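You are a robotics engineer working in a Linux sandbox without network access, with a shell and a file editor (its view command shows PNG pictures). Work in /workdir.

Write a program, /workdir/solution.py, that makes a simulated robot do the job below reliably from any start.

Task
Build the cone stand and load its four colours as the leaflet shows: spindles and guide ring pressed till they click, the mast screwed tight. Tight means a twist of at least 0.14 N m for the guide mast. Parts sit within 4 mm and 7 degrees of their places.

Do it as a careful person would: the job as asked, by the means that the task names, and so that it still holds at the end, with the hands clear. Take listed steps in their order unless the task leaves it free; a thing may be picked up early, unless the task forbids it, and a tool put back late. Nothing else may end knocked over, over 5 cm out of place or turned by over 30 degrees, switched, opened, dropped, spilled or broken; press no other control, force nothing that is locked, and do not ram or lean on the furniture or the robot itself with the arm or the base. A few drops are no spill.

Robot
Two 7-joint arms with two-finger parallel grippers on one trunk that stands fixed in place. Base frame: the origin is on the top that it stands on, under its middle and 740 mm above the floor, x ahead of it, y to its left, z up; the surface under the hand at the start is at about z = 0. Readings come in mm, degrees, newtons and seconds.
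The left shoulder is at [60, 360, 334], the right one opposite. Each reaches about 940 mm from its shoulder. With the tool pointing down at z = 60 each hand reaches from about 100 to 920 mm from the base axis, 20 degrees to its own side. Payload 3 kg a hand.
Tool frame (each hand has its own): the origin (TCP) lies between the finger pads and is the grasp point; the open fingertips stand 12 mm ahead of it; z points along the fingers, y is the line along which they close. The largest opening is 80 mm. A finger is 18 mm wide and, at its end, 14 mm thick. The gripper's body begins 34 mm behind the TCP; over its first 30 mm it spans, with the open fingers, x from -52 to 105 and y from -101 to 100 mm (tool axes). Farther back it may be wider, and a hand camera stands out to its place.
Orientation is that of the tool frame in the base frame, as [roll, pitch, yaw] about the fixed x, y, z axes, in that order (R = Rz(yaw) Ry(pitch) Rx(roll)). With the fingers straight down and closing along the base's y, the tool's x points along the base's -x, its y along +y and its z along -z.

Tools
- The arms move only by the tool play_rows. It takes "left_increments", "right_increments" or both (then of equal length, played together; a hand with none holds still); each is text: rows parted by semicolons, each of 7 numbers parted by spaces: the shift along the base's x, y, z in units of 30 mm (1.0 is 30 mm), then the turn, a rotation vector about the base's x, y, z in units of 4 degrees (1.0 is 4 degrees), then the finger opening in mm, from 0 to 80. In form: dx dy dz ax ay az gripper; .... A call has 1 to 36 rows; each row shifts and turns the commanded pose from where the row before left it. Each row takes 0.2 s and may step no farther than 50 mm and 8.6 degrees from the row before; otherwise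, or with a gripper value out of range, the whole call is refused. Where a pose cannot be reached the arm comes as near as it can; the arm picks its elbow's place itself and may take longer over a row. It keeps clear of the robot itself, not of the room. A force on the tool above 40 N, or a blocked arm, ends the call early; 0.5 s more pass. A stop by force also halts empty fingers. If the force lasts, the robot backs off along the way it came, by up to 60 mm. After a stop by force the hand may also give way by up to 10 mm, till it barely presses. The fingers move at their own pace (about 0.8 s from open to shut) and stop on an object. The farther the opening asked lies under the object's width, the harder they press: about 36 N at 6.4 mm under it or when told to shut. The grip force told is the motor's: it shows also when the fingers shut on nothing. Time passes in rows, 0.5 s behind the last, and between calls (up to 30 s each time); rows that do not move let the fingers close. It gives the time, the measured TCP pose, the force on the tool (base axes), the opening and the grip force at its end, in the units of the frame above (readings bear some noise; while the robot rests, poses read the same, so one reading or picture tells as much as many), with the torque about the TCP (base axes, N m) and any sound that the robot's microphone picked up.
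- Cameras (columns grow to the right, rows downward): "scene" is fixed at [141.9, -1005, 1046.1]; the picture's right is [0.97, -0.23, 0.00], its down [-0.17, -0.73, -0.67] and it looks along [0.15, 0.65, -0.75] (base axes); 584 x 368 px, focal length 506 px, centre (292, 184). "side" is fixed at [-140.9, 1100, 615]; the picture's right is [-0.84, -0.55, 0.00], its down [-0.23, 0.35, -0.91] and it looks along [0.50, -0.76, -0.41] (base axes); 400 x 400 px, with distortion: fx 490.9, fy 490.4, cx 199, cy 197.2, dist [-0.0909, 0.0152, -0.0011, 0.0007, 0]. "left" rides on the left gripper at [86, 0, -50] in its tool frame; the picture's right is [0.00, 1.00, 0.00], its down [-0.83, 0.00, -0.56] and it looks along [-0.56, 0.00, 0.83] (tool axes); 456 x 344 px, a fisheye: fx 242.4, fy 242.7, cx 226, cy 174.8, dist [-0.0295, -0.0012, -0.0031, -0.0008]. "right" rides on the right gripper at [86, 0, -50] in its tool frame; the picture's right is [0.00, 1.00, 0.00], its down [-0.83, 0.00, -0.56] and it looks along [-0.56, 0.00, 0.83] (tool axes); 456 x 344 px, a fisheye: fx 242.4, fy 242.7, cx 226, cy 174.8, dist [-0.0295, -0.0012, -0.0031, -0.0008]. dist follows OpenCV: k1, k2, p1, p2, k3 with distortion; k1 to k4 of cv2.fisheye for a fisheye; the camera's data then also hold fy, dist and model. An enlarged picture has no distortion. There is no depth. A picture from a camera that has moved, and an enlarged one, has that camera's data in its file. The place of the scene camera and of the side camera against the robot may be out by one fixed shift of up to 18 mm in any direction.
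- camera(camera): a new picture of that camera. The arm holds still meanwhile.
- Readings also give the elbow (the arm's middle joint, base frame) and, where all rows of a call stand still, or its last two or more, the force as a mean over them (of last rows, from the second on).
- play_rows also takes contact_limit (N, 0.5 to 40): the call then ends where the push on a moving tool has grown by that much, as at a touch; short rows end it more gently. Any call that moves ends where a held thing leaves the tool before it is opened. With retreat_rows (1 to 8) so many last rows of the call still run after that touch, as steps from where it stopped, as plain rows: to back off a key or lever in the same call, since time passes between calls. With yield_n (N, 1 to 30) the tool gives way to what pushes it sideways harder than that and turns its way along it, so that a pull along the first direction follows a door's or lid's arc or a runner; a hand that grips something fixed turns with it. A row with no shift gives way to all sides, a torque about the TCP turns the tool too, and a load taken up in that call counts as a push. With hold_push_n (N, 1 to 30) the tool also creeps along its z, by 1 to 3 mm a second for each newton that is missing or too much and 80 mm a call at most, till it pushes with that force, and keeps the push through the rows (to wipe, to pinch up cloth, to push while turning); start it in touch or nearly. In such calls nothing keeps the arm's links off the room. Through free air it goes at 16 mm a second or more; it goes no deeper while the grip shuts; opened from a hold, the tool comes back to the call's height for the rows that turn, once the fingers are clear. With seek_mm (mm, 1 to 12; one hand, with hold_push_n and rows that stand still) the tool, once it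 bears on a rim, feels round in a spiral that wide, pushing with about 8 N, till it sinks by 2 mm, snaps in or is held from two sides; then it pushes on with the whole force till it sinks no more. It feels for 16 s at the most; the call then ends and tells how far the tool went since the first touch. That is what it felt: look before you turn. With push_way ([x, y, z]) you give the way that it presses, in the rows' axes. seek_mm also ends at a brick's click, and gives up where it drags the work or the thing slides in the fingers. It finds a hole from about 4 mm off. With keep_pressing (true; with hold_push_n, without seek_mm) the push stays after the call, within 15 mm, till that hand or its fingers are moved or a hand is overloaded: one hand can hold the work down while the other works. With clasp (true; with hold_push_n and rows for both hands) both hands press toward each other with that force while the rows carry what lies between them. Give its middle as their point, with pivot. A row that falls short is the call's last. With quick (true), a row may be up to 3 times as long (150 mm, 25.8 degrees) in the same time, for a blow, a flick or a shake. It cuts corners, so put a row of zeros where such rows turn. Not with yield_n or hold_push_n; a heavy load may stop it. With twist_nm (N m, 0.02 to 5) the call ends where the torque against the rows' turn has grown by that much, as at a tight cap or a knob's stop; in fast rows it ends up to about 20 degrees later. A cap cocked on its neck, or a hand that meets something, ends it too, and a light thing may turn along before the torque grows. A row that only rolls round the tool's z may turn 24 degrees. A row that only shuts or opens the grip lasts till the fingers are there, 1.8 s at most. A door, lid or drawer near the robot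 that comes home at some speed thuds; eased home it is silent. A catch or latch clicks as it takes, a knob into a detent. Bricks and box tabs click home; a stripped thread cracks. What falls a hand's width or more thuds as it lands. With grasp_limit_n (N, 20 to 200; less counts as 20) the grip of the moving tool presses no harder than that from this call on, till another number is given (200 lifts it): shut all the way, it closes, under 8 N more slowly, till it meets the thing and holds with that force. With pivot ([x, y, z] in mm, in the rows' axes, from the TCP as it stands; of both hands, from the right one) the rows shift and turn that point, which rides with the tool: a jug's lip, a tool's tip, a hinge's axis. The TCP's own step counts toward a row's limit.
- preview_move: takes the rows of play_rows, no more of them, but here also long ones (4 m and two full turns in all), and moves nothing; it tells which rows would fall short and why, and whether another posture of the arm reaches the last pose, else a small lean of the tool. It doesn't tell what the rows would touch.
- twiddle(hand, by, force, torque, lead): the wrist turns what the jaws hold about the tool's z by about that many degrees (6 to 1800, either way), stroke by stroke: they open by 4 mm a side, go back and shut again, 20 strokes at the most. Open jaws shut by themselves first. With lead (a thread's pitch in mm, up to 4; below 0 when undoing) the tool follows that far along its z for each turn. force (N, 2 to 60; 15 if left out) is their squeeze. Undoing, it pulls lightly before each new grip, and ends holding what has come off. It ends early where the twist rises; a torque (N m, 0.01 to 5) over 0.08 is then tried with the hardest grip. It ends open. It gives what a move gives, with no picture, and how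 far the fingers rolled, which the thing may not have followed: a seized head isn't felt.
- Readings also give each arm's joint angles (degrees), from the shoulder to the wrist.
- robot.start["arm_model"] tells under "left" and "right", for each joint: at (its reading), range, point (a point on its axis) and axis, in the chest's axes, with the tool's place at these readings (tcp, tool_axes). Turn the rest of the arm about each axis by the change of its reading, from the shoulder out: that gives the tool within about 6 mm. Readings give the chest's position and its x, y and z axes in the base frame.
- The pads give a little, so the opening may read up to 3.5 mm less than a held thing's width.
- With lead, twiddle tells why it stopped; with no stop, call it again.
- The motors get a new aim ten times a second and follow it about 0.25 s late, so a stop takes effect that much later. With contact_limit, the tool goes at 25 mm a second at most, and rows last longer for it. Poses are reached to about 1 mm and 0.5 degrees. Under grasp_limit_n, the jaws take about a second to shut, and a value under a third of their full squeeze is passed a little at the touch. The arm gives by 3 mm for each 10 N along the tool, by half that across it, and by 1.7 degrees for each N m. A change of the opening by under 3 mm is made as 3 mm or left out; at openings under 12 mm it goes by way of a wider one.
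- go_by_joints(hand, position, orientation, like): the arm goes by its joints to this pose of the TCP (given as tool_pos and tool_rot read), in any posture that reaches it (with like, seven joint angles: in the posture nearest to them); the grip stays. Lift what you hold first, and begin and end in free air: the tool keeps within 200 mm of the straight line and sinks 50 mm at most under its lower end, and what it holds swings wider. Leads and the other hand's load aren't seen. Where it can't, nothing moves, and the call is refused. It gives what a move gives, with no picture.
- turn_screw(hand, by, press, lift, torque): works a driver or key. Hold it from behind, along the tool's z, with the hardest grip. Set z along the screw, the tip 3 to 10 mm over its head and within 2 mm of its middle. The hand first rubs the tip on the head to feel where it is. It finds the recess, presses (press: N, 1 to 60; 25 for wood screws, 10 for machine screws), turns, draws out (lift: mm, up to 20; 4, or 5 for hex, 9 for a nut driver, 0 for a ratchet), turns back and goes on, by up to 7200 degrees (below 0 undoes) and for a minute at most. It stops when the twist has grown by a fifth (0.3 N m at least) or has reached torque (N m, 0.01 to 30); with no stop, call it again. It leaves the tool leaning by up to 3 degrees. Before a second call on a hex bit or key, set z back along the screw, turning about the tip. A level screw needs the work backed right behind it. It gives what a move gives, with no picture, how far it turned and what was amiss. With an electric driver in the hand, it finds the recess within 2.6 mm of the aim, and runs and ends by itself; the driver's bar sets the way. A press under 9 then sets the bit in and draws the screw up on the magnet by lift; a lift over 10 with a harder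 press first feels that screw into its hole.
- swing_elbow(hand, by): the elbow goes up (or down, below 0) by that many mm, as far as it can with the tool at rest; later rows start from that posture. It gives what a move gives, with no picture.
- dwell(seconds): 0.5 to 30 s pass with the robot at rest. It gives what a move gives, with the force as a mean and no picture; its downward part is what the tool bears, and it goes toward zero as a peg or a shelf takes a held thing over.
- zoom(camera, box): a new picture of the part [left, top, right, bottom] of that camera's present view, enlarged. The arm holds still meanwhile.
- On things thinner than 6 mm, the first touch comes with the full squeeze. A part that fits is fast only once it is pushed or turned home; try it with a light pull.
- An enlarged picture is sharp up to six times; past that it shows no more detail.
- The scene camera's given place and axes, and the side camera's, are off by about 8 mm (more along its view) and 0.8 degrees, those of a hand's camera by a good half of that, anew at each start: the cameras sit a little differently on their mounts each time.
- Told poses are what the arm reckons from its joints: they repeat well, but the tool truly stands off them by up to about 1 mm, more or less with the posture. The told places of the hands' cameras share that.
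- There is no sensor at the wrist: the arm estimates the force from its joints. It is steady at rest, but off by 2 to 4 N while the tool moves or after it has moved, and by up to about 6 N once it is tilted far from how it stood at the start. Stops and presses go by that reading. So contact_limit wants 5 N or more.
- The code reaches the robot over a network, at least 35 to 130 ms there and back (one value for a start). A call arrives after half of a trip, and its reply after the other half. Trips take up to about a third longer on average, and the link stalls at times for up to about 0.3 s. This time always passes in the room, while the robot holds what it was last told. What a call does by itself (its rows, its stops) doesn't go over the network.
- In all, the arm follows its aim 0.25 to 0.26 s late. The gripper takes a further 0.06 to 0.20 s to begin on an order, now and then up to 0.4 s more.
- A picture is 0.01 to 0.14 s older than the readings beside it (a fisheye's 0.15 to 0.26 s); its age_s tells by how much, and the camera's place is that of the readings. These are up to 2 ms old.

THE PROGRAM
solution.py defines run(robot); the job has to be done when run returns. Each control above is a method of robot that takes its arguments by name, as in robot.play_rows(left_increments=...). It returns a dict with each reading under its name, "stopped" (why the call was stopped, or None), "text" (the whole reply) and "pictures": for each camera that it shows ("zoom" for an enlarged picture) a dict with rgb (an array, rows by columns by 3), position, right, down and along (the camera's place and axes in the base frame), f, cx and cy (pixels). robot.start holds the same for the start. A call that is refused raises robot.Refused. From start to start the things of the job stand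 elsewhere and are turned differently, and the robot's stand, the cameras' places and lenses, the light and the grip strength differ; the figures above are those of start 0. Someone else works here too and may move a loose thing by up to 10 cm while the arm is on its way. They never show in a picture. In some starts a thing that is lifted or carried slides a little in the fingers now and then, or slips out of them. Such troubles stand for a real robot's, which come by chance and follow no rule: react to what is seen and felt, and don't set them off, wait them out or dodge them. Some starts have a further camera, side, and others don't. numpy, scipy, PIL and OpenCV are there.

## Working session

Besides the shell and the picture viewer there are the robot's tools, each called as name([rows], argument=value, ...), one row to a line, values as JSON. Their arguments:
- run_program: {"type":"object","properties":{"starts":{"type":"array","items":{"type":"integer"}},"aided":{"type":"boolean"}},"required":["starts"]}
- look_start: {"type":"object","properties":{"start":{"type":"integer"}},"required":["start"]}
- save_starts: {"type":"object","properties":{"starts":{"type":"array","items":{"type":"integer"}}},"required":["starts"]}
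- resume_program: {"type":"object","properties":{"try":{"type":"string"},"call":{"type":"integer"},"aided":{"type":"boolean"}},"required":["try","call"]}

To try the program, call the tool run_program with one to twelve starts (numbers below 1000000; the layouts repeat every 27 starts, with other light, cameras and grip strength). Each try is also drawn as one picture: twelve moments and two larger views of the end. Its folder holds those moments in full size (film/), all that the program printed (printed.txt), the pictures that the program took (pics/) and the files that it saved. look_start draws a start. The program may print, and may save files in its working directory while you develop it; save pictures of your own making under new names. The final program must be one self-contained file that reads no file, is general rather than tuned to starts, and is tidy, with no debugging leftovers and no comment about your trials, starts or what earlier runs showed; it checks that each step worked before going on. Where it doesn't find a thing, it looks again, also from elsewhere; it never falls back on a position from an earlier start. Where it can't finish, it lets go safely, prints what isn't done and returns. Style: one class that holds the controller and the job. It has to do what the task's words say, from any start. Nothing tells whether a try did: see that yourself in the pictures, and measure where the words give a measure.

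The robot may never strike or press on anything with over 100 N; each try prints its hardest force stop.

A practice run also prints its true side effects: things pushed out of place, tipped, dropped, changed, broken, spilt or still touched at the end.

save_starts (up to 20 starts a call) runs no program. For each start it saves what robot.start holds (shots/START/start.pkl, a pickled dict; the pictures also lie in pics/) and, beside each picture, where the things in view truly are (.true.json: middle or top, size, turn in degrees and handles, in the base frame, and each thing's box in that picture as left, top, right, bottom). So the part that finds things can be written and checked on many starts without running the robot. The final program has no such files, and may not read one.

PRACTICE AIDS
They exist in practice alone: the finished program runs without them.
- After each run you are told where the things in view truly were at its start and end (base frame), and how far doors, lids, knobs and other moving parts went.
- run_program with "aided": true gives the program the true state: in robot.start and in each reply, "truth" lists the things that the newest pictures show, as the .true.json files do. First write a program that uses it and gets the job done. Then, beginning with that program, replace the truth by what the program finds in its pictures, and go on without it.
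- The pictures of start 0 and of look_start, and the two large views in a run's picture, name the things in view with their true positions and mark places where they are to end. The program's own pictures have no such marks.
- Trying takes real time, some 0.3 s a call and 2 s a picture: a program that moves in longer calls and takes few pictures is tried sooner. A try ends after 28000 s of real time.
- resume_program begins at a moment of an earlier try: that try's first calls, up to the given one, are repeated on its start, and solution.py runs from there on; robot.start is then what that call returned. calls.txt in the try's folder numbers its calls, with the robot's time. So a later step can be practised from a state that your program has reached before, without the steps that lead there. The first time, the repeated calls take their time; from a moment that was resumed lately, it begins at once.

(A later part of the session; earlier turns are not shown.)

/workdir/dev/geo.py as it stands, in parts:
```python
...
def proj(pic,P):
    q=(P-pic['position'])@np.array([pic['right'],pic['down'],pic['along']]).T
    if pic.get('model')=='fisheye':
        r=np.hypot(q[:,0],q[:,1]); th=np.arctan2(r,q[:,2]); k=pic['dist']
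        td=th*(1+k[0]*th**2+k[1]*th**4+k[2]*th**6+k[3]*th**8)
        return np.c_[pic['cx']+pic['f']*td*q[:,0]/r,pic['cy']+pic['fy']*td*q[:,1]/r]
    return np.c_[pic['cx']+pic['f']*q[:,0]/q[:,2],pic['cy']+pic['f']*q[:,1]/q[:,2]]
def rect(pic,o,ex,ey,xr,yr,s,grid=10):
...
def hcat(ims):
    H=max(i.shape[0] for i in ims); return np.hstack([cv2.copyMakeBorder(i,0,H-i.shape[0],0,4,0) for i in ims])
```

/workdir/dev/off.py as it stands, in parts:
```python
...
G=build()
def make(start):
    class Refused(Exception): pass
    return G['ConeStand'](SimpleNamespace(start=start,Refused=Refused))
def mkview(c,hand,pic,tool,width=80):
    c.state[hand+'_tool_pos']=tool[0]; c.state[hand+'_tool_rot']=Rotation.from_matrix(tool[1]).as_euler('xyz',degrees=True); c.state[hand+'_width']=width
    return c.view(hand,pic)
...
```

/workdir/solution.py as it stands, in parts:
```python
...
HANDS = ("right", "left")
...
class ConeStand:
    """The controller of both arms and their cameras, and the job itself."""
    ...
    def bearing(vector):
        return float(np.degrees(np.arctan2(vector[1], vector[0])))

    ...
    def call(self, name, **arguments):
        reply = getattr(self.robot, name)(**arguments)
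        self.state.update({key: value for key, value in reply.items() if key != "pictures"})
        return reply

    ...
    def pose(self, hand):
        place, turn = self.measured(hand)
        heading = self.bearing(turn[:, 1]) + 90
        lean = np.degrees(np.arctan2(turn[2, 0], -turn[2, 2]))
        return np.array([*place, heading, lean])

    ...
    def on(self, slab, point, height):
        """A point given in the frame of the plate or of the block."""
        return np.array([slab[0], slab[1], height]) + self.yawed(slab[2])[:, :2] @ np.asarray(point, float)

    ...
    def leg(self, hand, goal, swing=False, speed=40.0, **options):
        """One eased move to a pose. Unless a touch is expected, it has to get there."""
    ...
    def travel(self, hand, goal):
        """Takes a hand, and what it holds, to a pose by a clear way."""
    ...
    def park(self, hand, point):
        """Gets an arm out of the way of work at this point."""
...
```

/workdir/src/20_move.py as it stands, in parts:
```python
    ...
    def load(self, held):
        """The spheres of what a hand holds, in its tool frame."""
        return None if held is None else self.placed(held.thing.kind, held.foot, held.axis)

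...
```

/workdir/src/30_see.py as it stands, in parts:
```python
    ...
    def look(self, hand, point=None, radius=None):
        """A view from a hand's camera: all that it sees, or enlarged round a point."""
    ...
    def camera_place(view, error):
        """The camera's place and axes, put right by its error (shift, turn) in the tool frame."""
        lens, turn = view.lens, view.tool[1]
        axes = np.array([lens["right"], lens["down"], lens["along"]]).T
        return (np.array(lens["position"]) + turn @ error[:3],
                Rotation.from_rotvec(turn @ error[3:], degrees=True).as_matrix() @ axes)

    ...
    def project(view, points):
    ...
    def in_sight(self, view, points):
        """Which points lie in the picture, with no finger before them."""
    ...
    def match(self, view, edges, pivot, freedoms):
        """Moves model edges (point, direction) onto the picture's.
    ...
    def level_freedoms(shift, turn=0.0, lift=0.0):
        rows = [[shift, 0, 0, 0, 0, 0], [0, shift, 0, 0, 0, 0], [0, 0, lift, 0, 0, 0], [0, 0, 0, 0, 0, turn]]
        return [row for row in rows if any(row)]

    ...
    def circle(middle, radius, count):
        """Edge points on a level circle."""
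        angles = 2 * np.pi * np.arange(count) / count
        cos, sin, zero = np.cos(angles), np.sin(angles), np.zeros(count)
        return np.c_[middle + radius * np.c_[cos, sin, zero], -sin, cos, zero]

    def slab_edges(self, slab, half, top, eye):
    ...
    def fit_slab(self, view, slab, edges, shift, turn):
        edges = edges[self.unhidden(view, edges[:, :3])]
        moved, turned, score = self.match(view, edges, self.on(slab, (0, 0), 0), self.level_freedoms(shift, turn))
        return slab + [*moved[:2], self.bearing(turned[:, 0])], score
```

View /workdir/dev/m1.png

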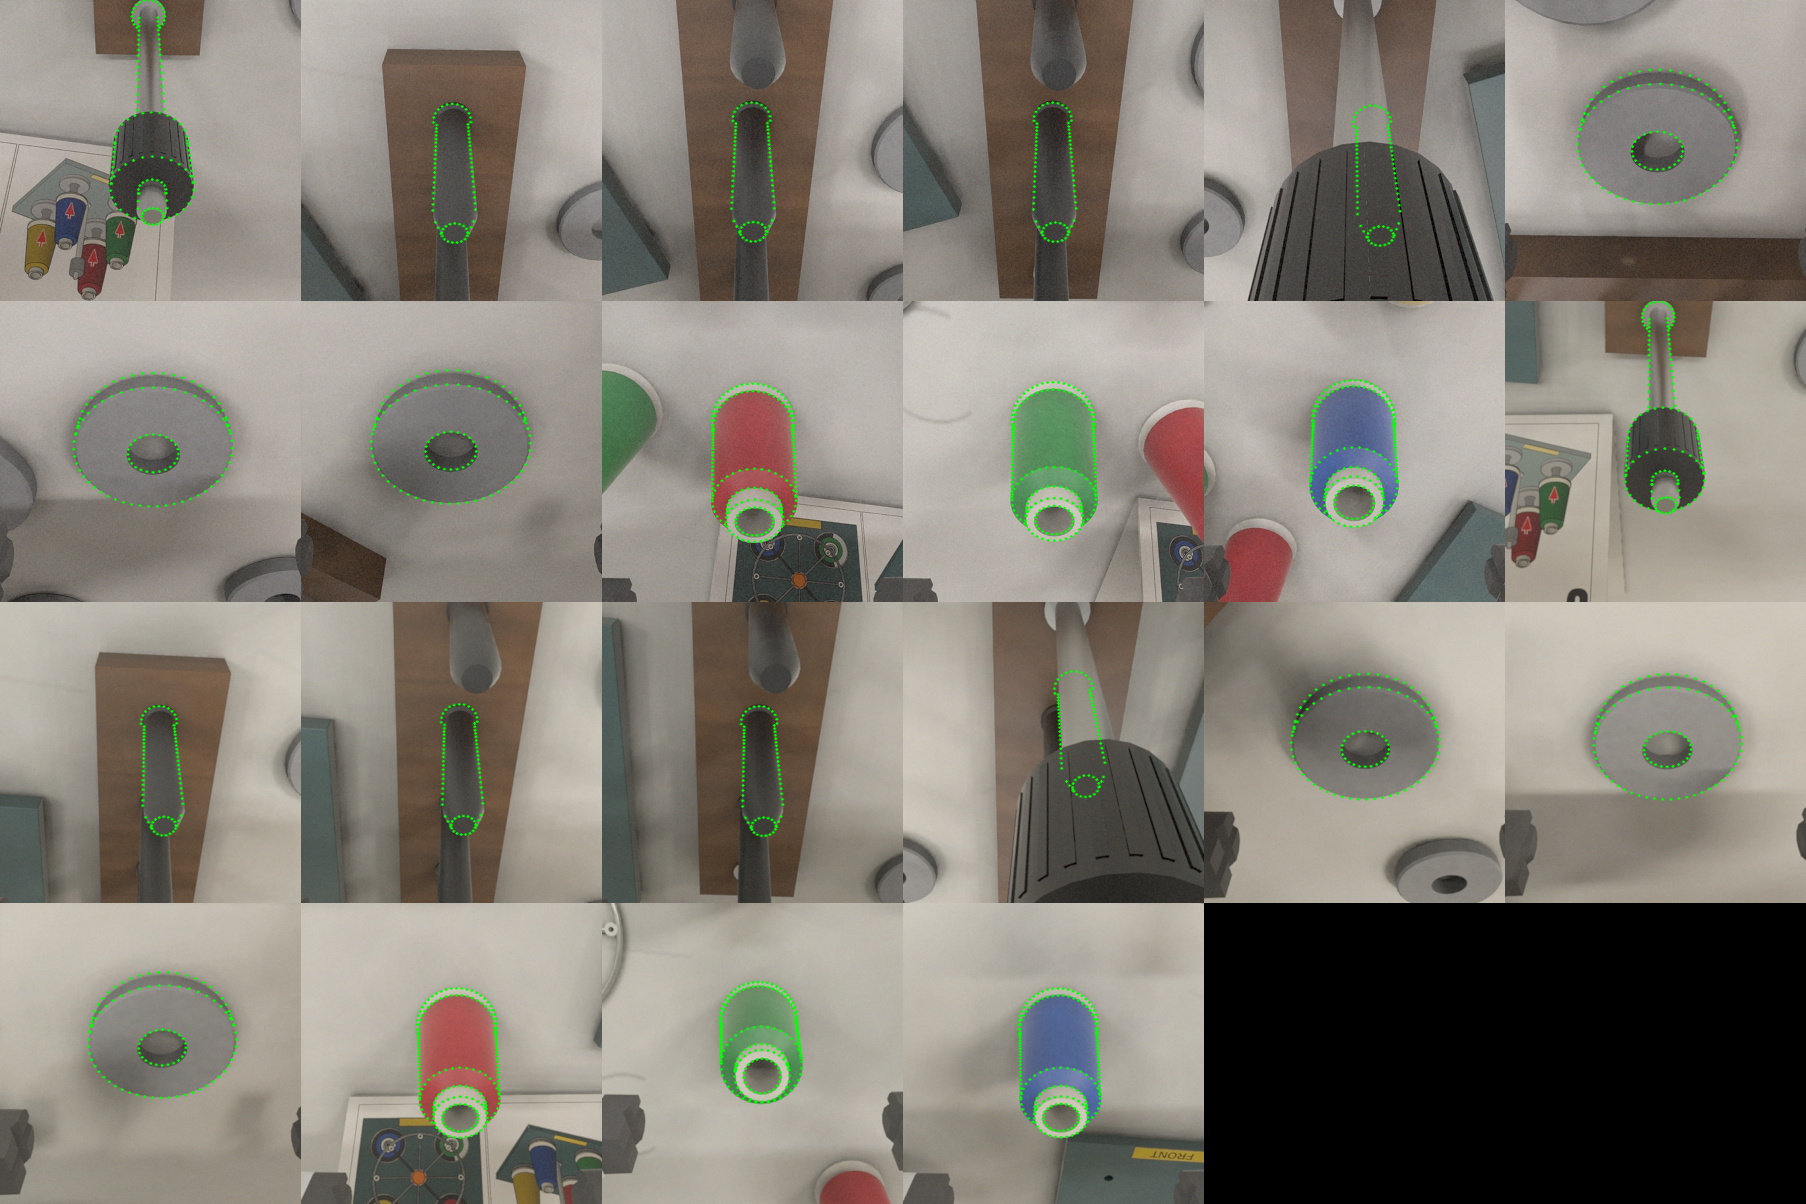

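```bash
cd /workdir; cat > dev/exp_body.py <<'E'

    def lose(self, hand): pass
    def collect(self):
        import pickle
        self.data=[]; T=self.state['truth']
        for h in HANDS:
            p=self.pose(h); self.leg(h,np.array([min(p[0],440),p[1],360,180,0.]))
        for h in HANDS:
            self.leg(h,np.array([380,-240*self.arms[h].side,340,180,20.]),True)
        def keep(tag,h,v): self.data.append(dict(tag=tag,hand=h,pic=v.lens,tool=v.tool))
        for h in HANDS:
            keep('survey',h,self.look(h)); T=T+self.state['truth']
        U=[]
        for t in T:
            if not any(u['name']==t['name'] and u['centre']==t['centre'] for u in U): U.append(t)
        b=[t for t in U if 'base' in t['name']][0]; self.plate=np.array([*b['centre'][:2],b['yaw']+90])
        h='right'; self.park('left',np.array([350,0,0])); s=1
        for dx,dy,z,roll,lean in ((0,0,250,0,25),(-20,40,190,85,0),(30,-30,190,0,0),(-20,-40,190,-90,0),(0,20,190,-180,0),(10,0,150,-45,10),(0,0,120,-45,0),(0,0,120,45,0),(0,0,140,-135,25),(0,0,140,-45,-20)):
            p=np.array([self.plate[0]+dx,self.plate[1]+dy,z,0,lean]); p[3]=self.bearing(p[:3]-self.arms[h].foot)+180-s*roll
            if lean==25 and roll==0: self.travel(h,p)
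            else: self.leg(h,p,True)
            keep('calib0',h,self.look(h,self.on(self.plate,(0,0),15),105))
            self.call('dwell',seconds=1.0)
            keep('calib',h,self.look(h,self.on(self.plate,(0,0),15),105))
        pickle.dump(dict(data=self.data,truth=U,start={k:v for k,v in self.robot.start.items()}),open('data.pkl','wb'))

def run(robot):
    ConeStand(robot).collect()
E
cat src/*.py dev/exp_body.py > solution.py
```

```text
(no output)
```

run_program(starts=[1,6], aided=true)

```text
start 1: the program ran to its end; ended at 74 s after 49 calls; force stops 0; side effects: none; picture: runs/015_start1/film.png
truly, at the start (base frame, mm): cone stand base middle [326.0, 19.0, 8.0], turned -71.0 degrees; felt pad middle [298.0, 281.0, 5.0], turned -91.0 degrees; red embroidery cone middle [412.0, -185.0, 50.0], turned -106.0 degrees; felt pad middle [278.0, 355.0, 5.0], turned -92.0 degrees; yellow embroidery cone middle [190.0, -255.0, 50.0], turned -71.0 degrees; felt pad middle [414.0, 297.0, 5.0], turned -56.0 degrees; green embroidery cone middle [401.0, -272.0, 50.0], turned -78.0 degrees; felt pad middle [381.0, 422.0, 5.0], turned -76.0 degrees; blue embroidery cone middle [284.0, -209.0, 50.0], turned -93.0 degrees; cone spindle middle [222.0, 191.0, 52.0], turned -91.0 degrees; cone spindle middle [272.0, 191.0, 52.0], turned -91.0 degrees; cone spindle middle [322.0, 190.0, 52.0], turned -91.0 degrees; cone spindle middle [372.0, 189.0, 52.0], turned -91.0 degrees; guide mast middle [422.0, 188.0, 95.0], turned -91.0 degrees; guide ring middle [273.0, -391.0, 13.0], turned -92.0 degrees; cone stand leaflet middle [592.0, -13.0, 133.0], turned -99.0 degrees
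truly, at the end (base frame, mm): cone stand base middle [326.0, 19.0, 8.0], turned -71.0 degrees; felt pad middle [298.0, 281.0, 5.0], turned -91.0 degrees; red embroidery cone middle [412.0, -185.0, 50.0], turned -106.0 degrees; felt pad middle [278.0, 355.0, 5.0], turned -92.0 degrees; yellow embroidery cone middle [190.0, -255.0, 50.0], turned -71.0 degrees; felt pad middle [414.0, 297.0, 5.0], turned -56.0 degrees; green embroidery cone middle [401.0, -272.0, 50.0], turned -78.0 degrees; felt pad middle [381.0, 422.0, 5.0], turned -76.0 degrees; blue embroidery cone middle [284.0, -209.0, 50.0], turned -93.0 degrees; cone spindle middle [222.0, 191.0, 52.0], turned -91.0 degrees; cone spindle middle [272.0, 191.0, 52.0], turned -91.0 degrees; cone spindle middle [322.0, 190.0, 52.0], turned -91.0 degrees; cone spindle middle [372.0, 189.0, 52.0], turned -91.0 degrees; guide mast middle [422.0, 188.0, 95.0], turned -91.0 degrees; guide ring middle [273.0, -391.0, 13.0], turned -92.0 degrees; spindle block middle [322.0, 190.0, 10.0], turned -91.0 degrees

start 6: the program ran to its end; ended at 72 s after 49 calls; force stops 0; side effects: none; picture: runs/015_start6/film.png
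truly, at the start (base frame, mm): cone stand base middle [362.0, 31.0, 8.0], turned -96.0 degrees; felt pad middle [254.0, 301.0, 5.0], turned -102.0 degrees; red embroidery cone middle [435.0, -173.0, 50.0], turned -64.0 degrees; felt pad middle [290.0, 399.0, 5.0], turned -108.0 degrees; yellow embroidery cone middle [176.0, -244.0, 50.0], turned -106.0 degrees; felt pad middle [453.0, 305.0, 5.0], turned -122.0 degrees; green embroidery cone middle [291.0, -245.0, 50.0], turned -79.0 degrees; felt pad middle [489.0, 397.0, 5.0], turned -73.0 degrees; blue embroidery cone middle [156.0, -61.0, 50.0], turned -93.0 degrees; cone spindle middle [221.0, 203.0, 52.0], turned -94.0 degrees; cone spindle middle [271.0, 200.0, 52.0], turned -94.0 degrees; cone spindle middle [321.0, 197.0, 52.0], turned -94.0 degrees; cone spindle middle [371.0, 194.0, 52.0], turned -94.0 degrees; guide mast middle [421.0, 191.0, 95.0], turned -94.0 degrees; guide ring middle [228.0, -408.0, 13.0], turned -88.0 degrees; cone stand leaflet middle [590.0, -50.0, 133.0], turned -90.0 degrees
truly, at the end (base frame, mm): cone stand base middle [362.0, 31.0, 8.0], turned -96.0 degrees; felt pad middle [254.0, 301.0, 5.0], turned -102.0 degrees; red embroidery cone middle [435.0, -173.0, 50.0], turned -64.0 degrees; felt pad middle [290.0, 399.0, 5.0], turned -108.0 degrees; yellow embroidery cone middle [176.0, -244.0, 50.0], turned -106.0 degrees; felt pad middle [453.0, 305.0, 5.0], turned -122.0 degrees; green embroidery cone middle [291.0, -245.0, 50.0], turned -79.0 degrees; felt pad middle [489.0, 397.0, 5.0], turned -73.0 degrees; blue embroidery cone middle [156.0, -61.0, 50.0], turned -93.0 degrees; cone spindle middle [221.0, 203.0, 52.0], turned -94.0 degrees; cone spindle middle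 [271.0, 200.0, 52.0], turned -94.0 degrees; cone spindle middle [321.0, 197.0, 52.0], turned -94.0 degrees; cone spindle middle [371.0, 194.0, 52.0], turned -94.0 degrees; guide mast middle [421.0, 191.0, 95.0], turned -94.0 degrees; guide ring middle [228.0, -408.0, 13.0], turned -88.0 degrees; spindle block middle [321.0, 197.0, 10.0], turned -94.0 degrees
```

```bash
cd /workdir/dev; cat > t3.py <<'E'
from off import *
from scipy.optimize import least_squares
np.set_printoptions(precision=2,suppress=True,linewidth=160)
H=np.vstack([[0,0],G['CORNERS']])
for s in (1,6):
    d=pickle.load(open(f'/workdir/runs/015_start{s}/data.pkl','rb')); c=make(d['start'])
    b=[t for t in d['truth'] if 'base' in t['name']][0]; p=np.array([*b['centre'][:2],b['yaw']+90]); print(p)
    e=d['data'][0]; mkview(c,e['hand'],e['pic'],e['tool']); hand='right'; PP={}
    for tag in ('calib0','calib'):
        V=[];U=[];W=[]
        for e in d['data']:
            if e['tag']==tag:
                v=mkview(c,hand,e['pic'],e['tool'])
                ed=np.vstack([c.slab_edges(p,(95,95),15,v.eye)]+[c.circle(c.on(p,h,15),4.2,16) for h in H])
                q,sc=c.fit_slab(v,p,ed,16,4); us=[];ws=[]
                for h in H:
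                    m=c.on(q,h,15); sh,_,s2=c.match(v,c.circle(m,4.2,24),m,c.level_freedoms(6)); us.append(c.project(v,m+sh)); ws.append(s2>.7 and c.in_sight(v,m+sh))
                V.append(v);U.append(np.array(us));W.append(np.array(ws))
        def res(x,idx):
            r=[]
            for i in idx:
                v=V[i]; v.eye,v.axes=c.camera_place(v,x[:6]); P=np.array([c.on(x[6:9],h,15+(x[9] if len(x)>9 else 0)) for h in H])
                r.append(((c.project(v,P)-U[i])*(W[i]*np.linalg.norm(P-v.eye,axis=1)/v.lens['f'])[:,None]).ravel())
            return np.r_[np.concatenate(r),x[:3]*0.03,x[3:6]*0.3]
        for idx,ex in ((range(10),0),(range(10),1),((0,1,3,4),0),((0,6,7,8,9),0)):
            o=least_squares(res,np.r_[np.zeros(6),p,np.zeros(ex)],args=(idx,),loss='soft_l1',f_scale=.4)
            r=res(o.x,range(10))[:-6].reshape(10,5,2); print(tag,o.x,np.sqrt((r**2).sum(2).mean(1)))
        print([round(v.lens['age_s'],2) for v in V])
E
python t3.py
```

```text
[326.  19.  19.]
calib0 [  0.51  -1.49   0.37  -0.22   0.05  -0.29 325.94  18.42  18.77] [0.44 0.08 0.58 0.74 0.29 0.74 0.24 0.21 0.52 0.75]
calib0 [  0.85  -1.5    1.29  -0.23  -0.04  -0.28 325.97  18.43  18.77  -0.92] [0.46 0.09 0.59 0.74 0.23 0.72 0.23 0.22 0.52 0.59]
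calib0 [ -0.76  -2.4   -1.12  -0.39   0.41  -0.34 325.85  18.3   18.76] [0.4  0.26 0.78 0.29 0.35 1.05 0.95 0.95 0.92 1.28]
calib0 [  0.37  -1.66   0.62  -0.42   0.04  -0.08 325.94  18.5   18.57] [0.41 0.28 0.57 1.26 0.31 0.84 0.37 0.22 0.57 0.41]
[0.23, 0.21, 0.22, 0.21, 0.22, 0.21, 0.24, 0.21, 0.24, 0.21]
calib [  0.51  -1.4    0.59  -0.28   0.02  -0.15 325.96  18.49  18.63] [0.51 0.09 0.53 0.33 0.1  0.45 0.17 0.17 0.55 0.18]
calib [  0.78  -1.44   1.31  -0.29  -0.04  -0.15 325.98  18.5   18.63  -0.75] [0.47 0.12 0.53 0.29 0.07 0.34 0.16 0.18 0.52 0.1 ]
calib [ -0.18  -1.11  -0.17  -0.19   0.23  -0.2  326.02  18.47  18.67] [0.46 0.14 0.59 0.21 0.12 0.68 0.49 0.38 0.63 0.29]
calib [  0.3   -1.52   0.47  -0.34   0.09  -0.13 325.98  18.5   18.6 ] [0.47 0.17 0.58 0.46 0.15 0.43 0.17 0.15 0.55 0.2 ]
[0.23, 0.22, 0.21, 0.22, 0.23, 0.21, 0.23, 0.21, 0.22, 0.22]
[362.  31.  -6.]
calib0 [  2.68  -3.2   -7.49  -0.31   0.27   0.49 362.63  30.04  -6.08] [0.57 0.28 0.14 0.43 0.55 0.28 1.08 0.51 0.59 0.37]
calib0 [  3.11  -3.23  -6.53  -0.32   0.17   0.5  362.65  30.04  -6.1   -1.03] [0.43 0.3  0.13 0.44 0.49 0.25 1.06 0.48 0.59 0.22]
calib0 [  2.33  -2.15  -7.83  -0.18   0.36   0.71 362.84  30.03  -6.36] [0.42 0.41 0.42 0.23 0.44 0.69 1.6  0.43 0.8  0.81]
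calib0 [  2.41  -2.63  -7.96  -0.11   0.4    0.4  362.53  29.92  -5.86] [0.41 0.33 0.34 0.8  0.81 0.27 1.04 0.45 0.51 0.5 ]
[0.23, 0.21, 0.22, 0.23, 0.21, 0.2, 0.21, 0.21, 0.23, 0.21]
calib [  4.15  -3.01  -6.9   -0.33  -0.08   0.57 362.51  29.97  -6.13] [0.35 0.16 0.18 0.22 0.14 0.36 0.28 0.13 0.29 0.24]
calib [  4.41  -3.03  -6.29  -0.34  -0.14   0.58 362.51  29.98  -6.13  -0.61] [0.31 0.19 0.14 0.2  0.12 0.4  0.22 0.16 0.19 0.15]
calib [  4.26  -2.84  -7.05  -0.3   -0.08   0.58 362.64  30.01  -6.11] [0.3  0.11 0.38 0.11 0.09 0.53 0.26 0.2  0.41 0.46]
calib [  4.11  -2.83  -7.01  -0.26  -0.04   0.49 362.44  29.94  -6.02] [0.32 0.21 0.31 0.31 0.31 0.41 0.26 0.12 0.14 0.29]
[0.23, 0.23, 0.22, 0.23, 0.21, 0.22, 0.21, 0.21, 0.22, 0.21]
```

```bash
cd /workdir; cat > dev/t4.py <<'E'
import sys,glob,json
sys.path.insert(0,'dev')
from geo import *
best=[]
for f in glob.glob('runs/0*_start0/pics/*zoom.json')+glob.glob('pics/*zoom.json'):
    p=load(f[:-5]); P=np.array([[270,-436,13.]]); u=proj(p,P)[0]; d=np.linalg.norm(P[0]-p['position'])
    if (P[0]-p['position'])@p['along']>0 and (np.abs(u-228)<120).all(): best.append((p['f']/d,f,d))
for b in sorted(best)[::-1][:6]: print(b)
p=load(sorted(best)[-1][1][:-5])
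cv2.imwrite('dev/a.png',hcat([cv2.resize(p['rgb'][:,:,::-1],None,fx=1.6,fy=1.6),rect(p,[270,-436,3],[1,0,0],[0,1,0],(-85,85),(-85,85),4.3,10)]))
E
python dev/t4.py
```

```text
(np.float64(4.575750346346373), 'runs/004_start0/pics/008_zoom.json', np.float64(215.41822114203802))
(np.float64(3.5574424404612817), 'runs/013_start0/pics/248_zoom.json', np.float64(276.40643986709136))
(np.float64(1.3875335076827946), 'runs/004_start0/pics/006_zoom.json', np.float64(215.41822114203802))
```

View /workdir/dev/a.png

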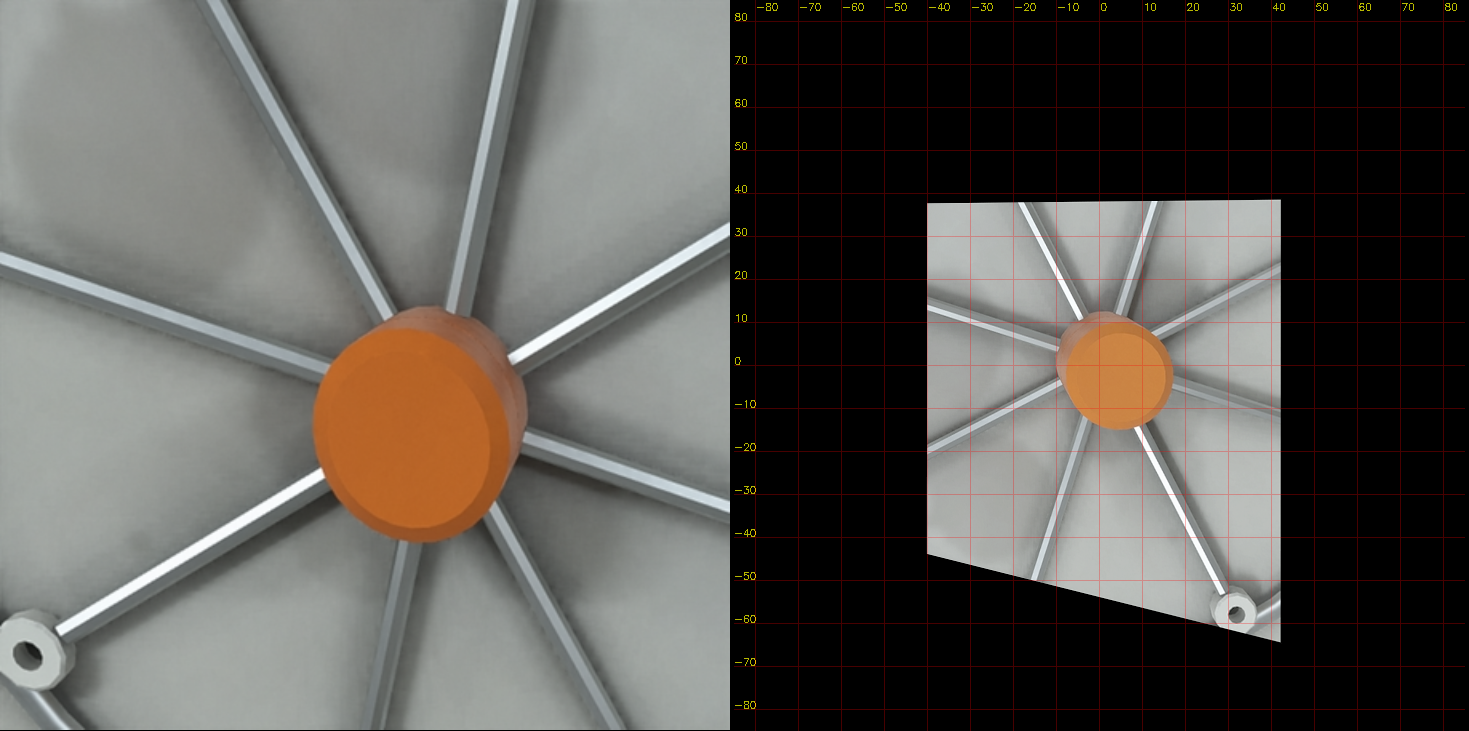

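```bash
cd /workdir; cat > dev/t4.py <<'E'
import sys,glob,json
sys.path.insert(0,'dev')
from geo import *
p=load('runs/004_start0/pics/006_zoom'); q=load('runs/013_start0/pics/248_zoom')
cv2.imwrite('dev/a.png',hcat([rect(p,[271,-435,4],[1,0,0],[0,1,0],(-80,80),(-80,80),4.3,10),cv2.resize(q['rgb'][:,:,::-1],None,fx=1.5,fy=1.5)]))
E
python dev/t4.py
```

```text
(no output)
```

View /workdir/dev/a.png

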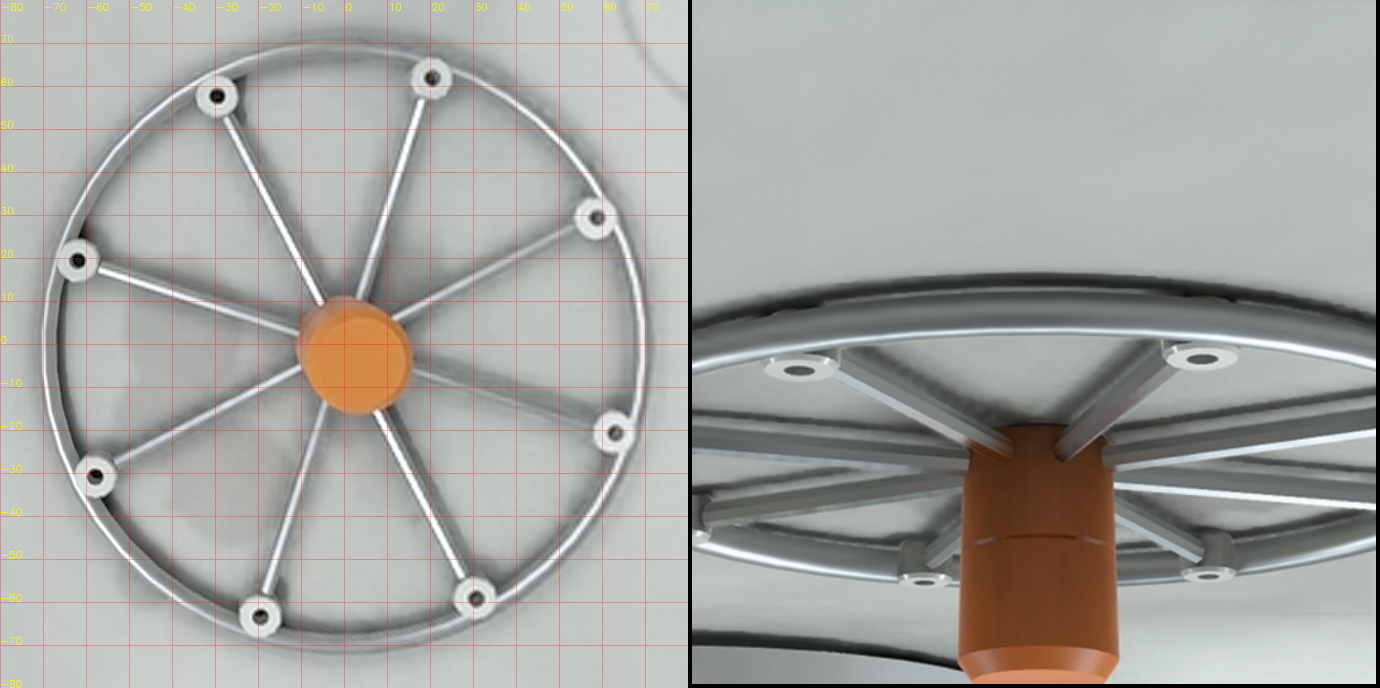

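```bash
cd /workdir; grep -h "twiddle" -A0 runs/0*/calls.txt | head -5 | cut -c1-250; grep -rh -i "twist at the wrist\|heard" runs/*/printed.txt | cut -c1-700 | sort | uniq | head -8
```

```text
39 92.3 s twiddle
--
41 149.9 s twiddle
--
39 92.3 s twiddle
by(0, 0, 0)(0, 0, 0) r t 180.9 [407.9  64.8  64.1] [179.7, -1.4, -175.1] F [1.1, 2.5, -1.1] T [-0.14, 0.09, 0.24] w 13.3 37.1 J [ 35  28  14 126 -12  28  53] the right tool went since the first touch: [-1.5, -0.6, -2.5] | heard: snap | stopped in row 5 (right hand): it sank and bears again, or is held from two sides; the commanded pose is now the measured one
by(0, 0, 0)(0, 0, 0) r t 202.6 [417.  -34.8  64.7] [179.8, 0.0, -174.6] F [0.3, 3.3, -1.4] T [-0.41, -0.1, 0.06] w 13.3 36.7 J [ 30  20  11 140 -10  20  44] the right tool went since the first touch: [-2.2, -0.6, -10.6] | heard: snap | stopped in row 5 (right hand): it sank and bears again, or is held from two sides; the commanded pose is now the measured one
by(0, 0, 0)(0, 0, 0) r t 224.9 [318.4 -43.7  64.4] [-180.0, 0.0, -174.7] F [-2.3, 1.5, -3.1] T [-0.11, -0.08, 0.2] w 13.3 35.6 J [ 33  13  15 153 -14  14  56] the right tool went since the first touch: [0.8, -3.2, -10.7] | heard: snap | stopped in row 5 (right hand): it sank and bears again, or is held from two sides; the commanded pose is now the measured one
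by(0, 0, 0)(0, 0, 0) r t 246.5 [309.1  55.8  64.5] [179.8, 0.3, -174.9] F [-0.8, 1.6, -0.9] T [-0.26, 0.04, 0.21] w 13.3 36.3 J [ 37  21  19 139 -19  21  68] the right tool went since the first touch: [2.6, 0.3, -10.6] | heard: snap | stopped in row 5 (right hand): it sank and bears again, or is held from two sides; the commanded pose is now the measured one
twiddle r t 149.9 [363.9  11.2 150.6] [-179.8, 0.7, -122.7] F [-0.8, 2.5, -1.7] T [-0.09, 0.08, 0.19] w 37.6 0.1 J [ 29   7  21 142  -5  31  -3] fingers rolled: 696.0 | strokes: 6 | stopped: the twist at the wrist rose to the torque asked for
```

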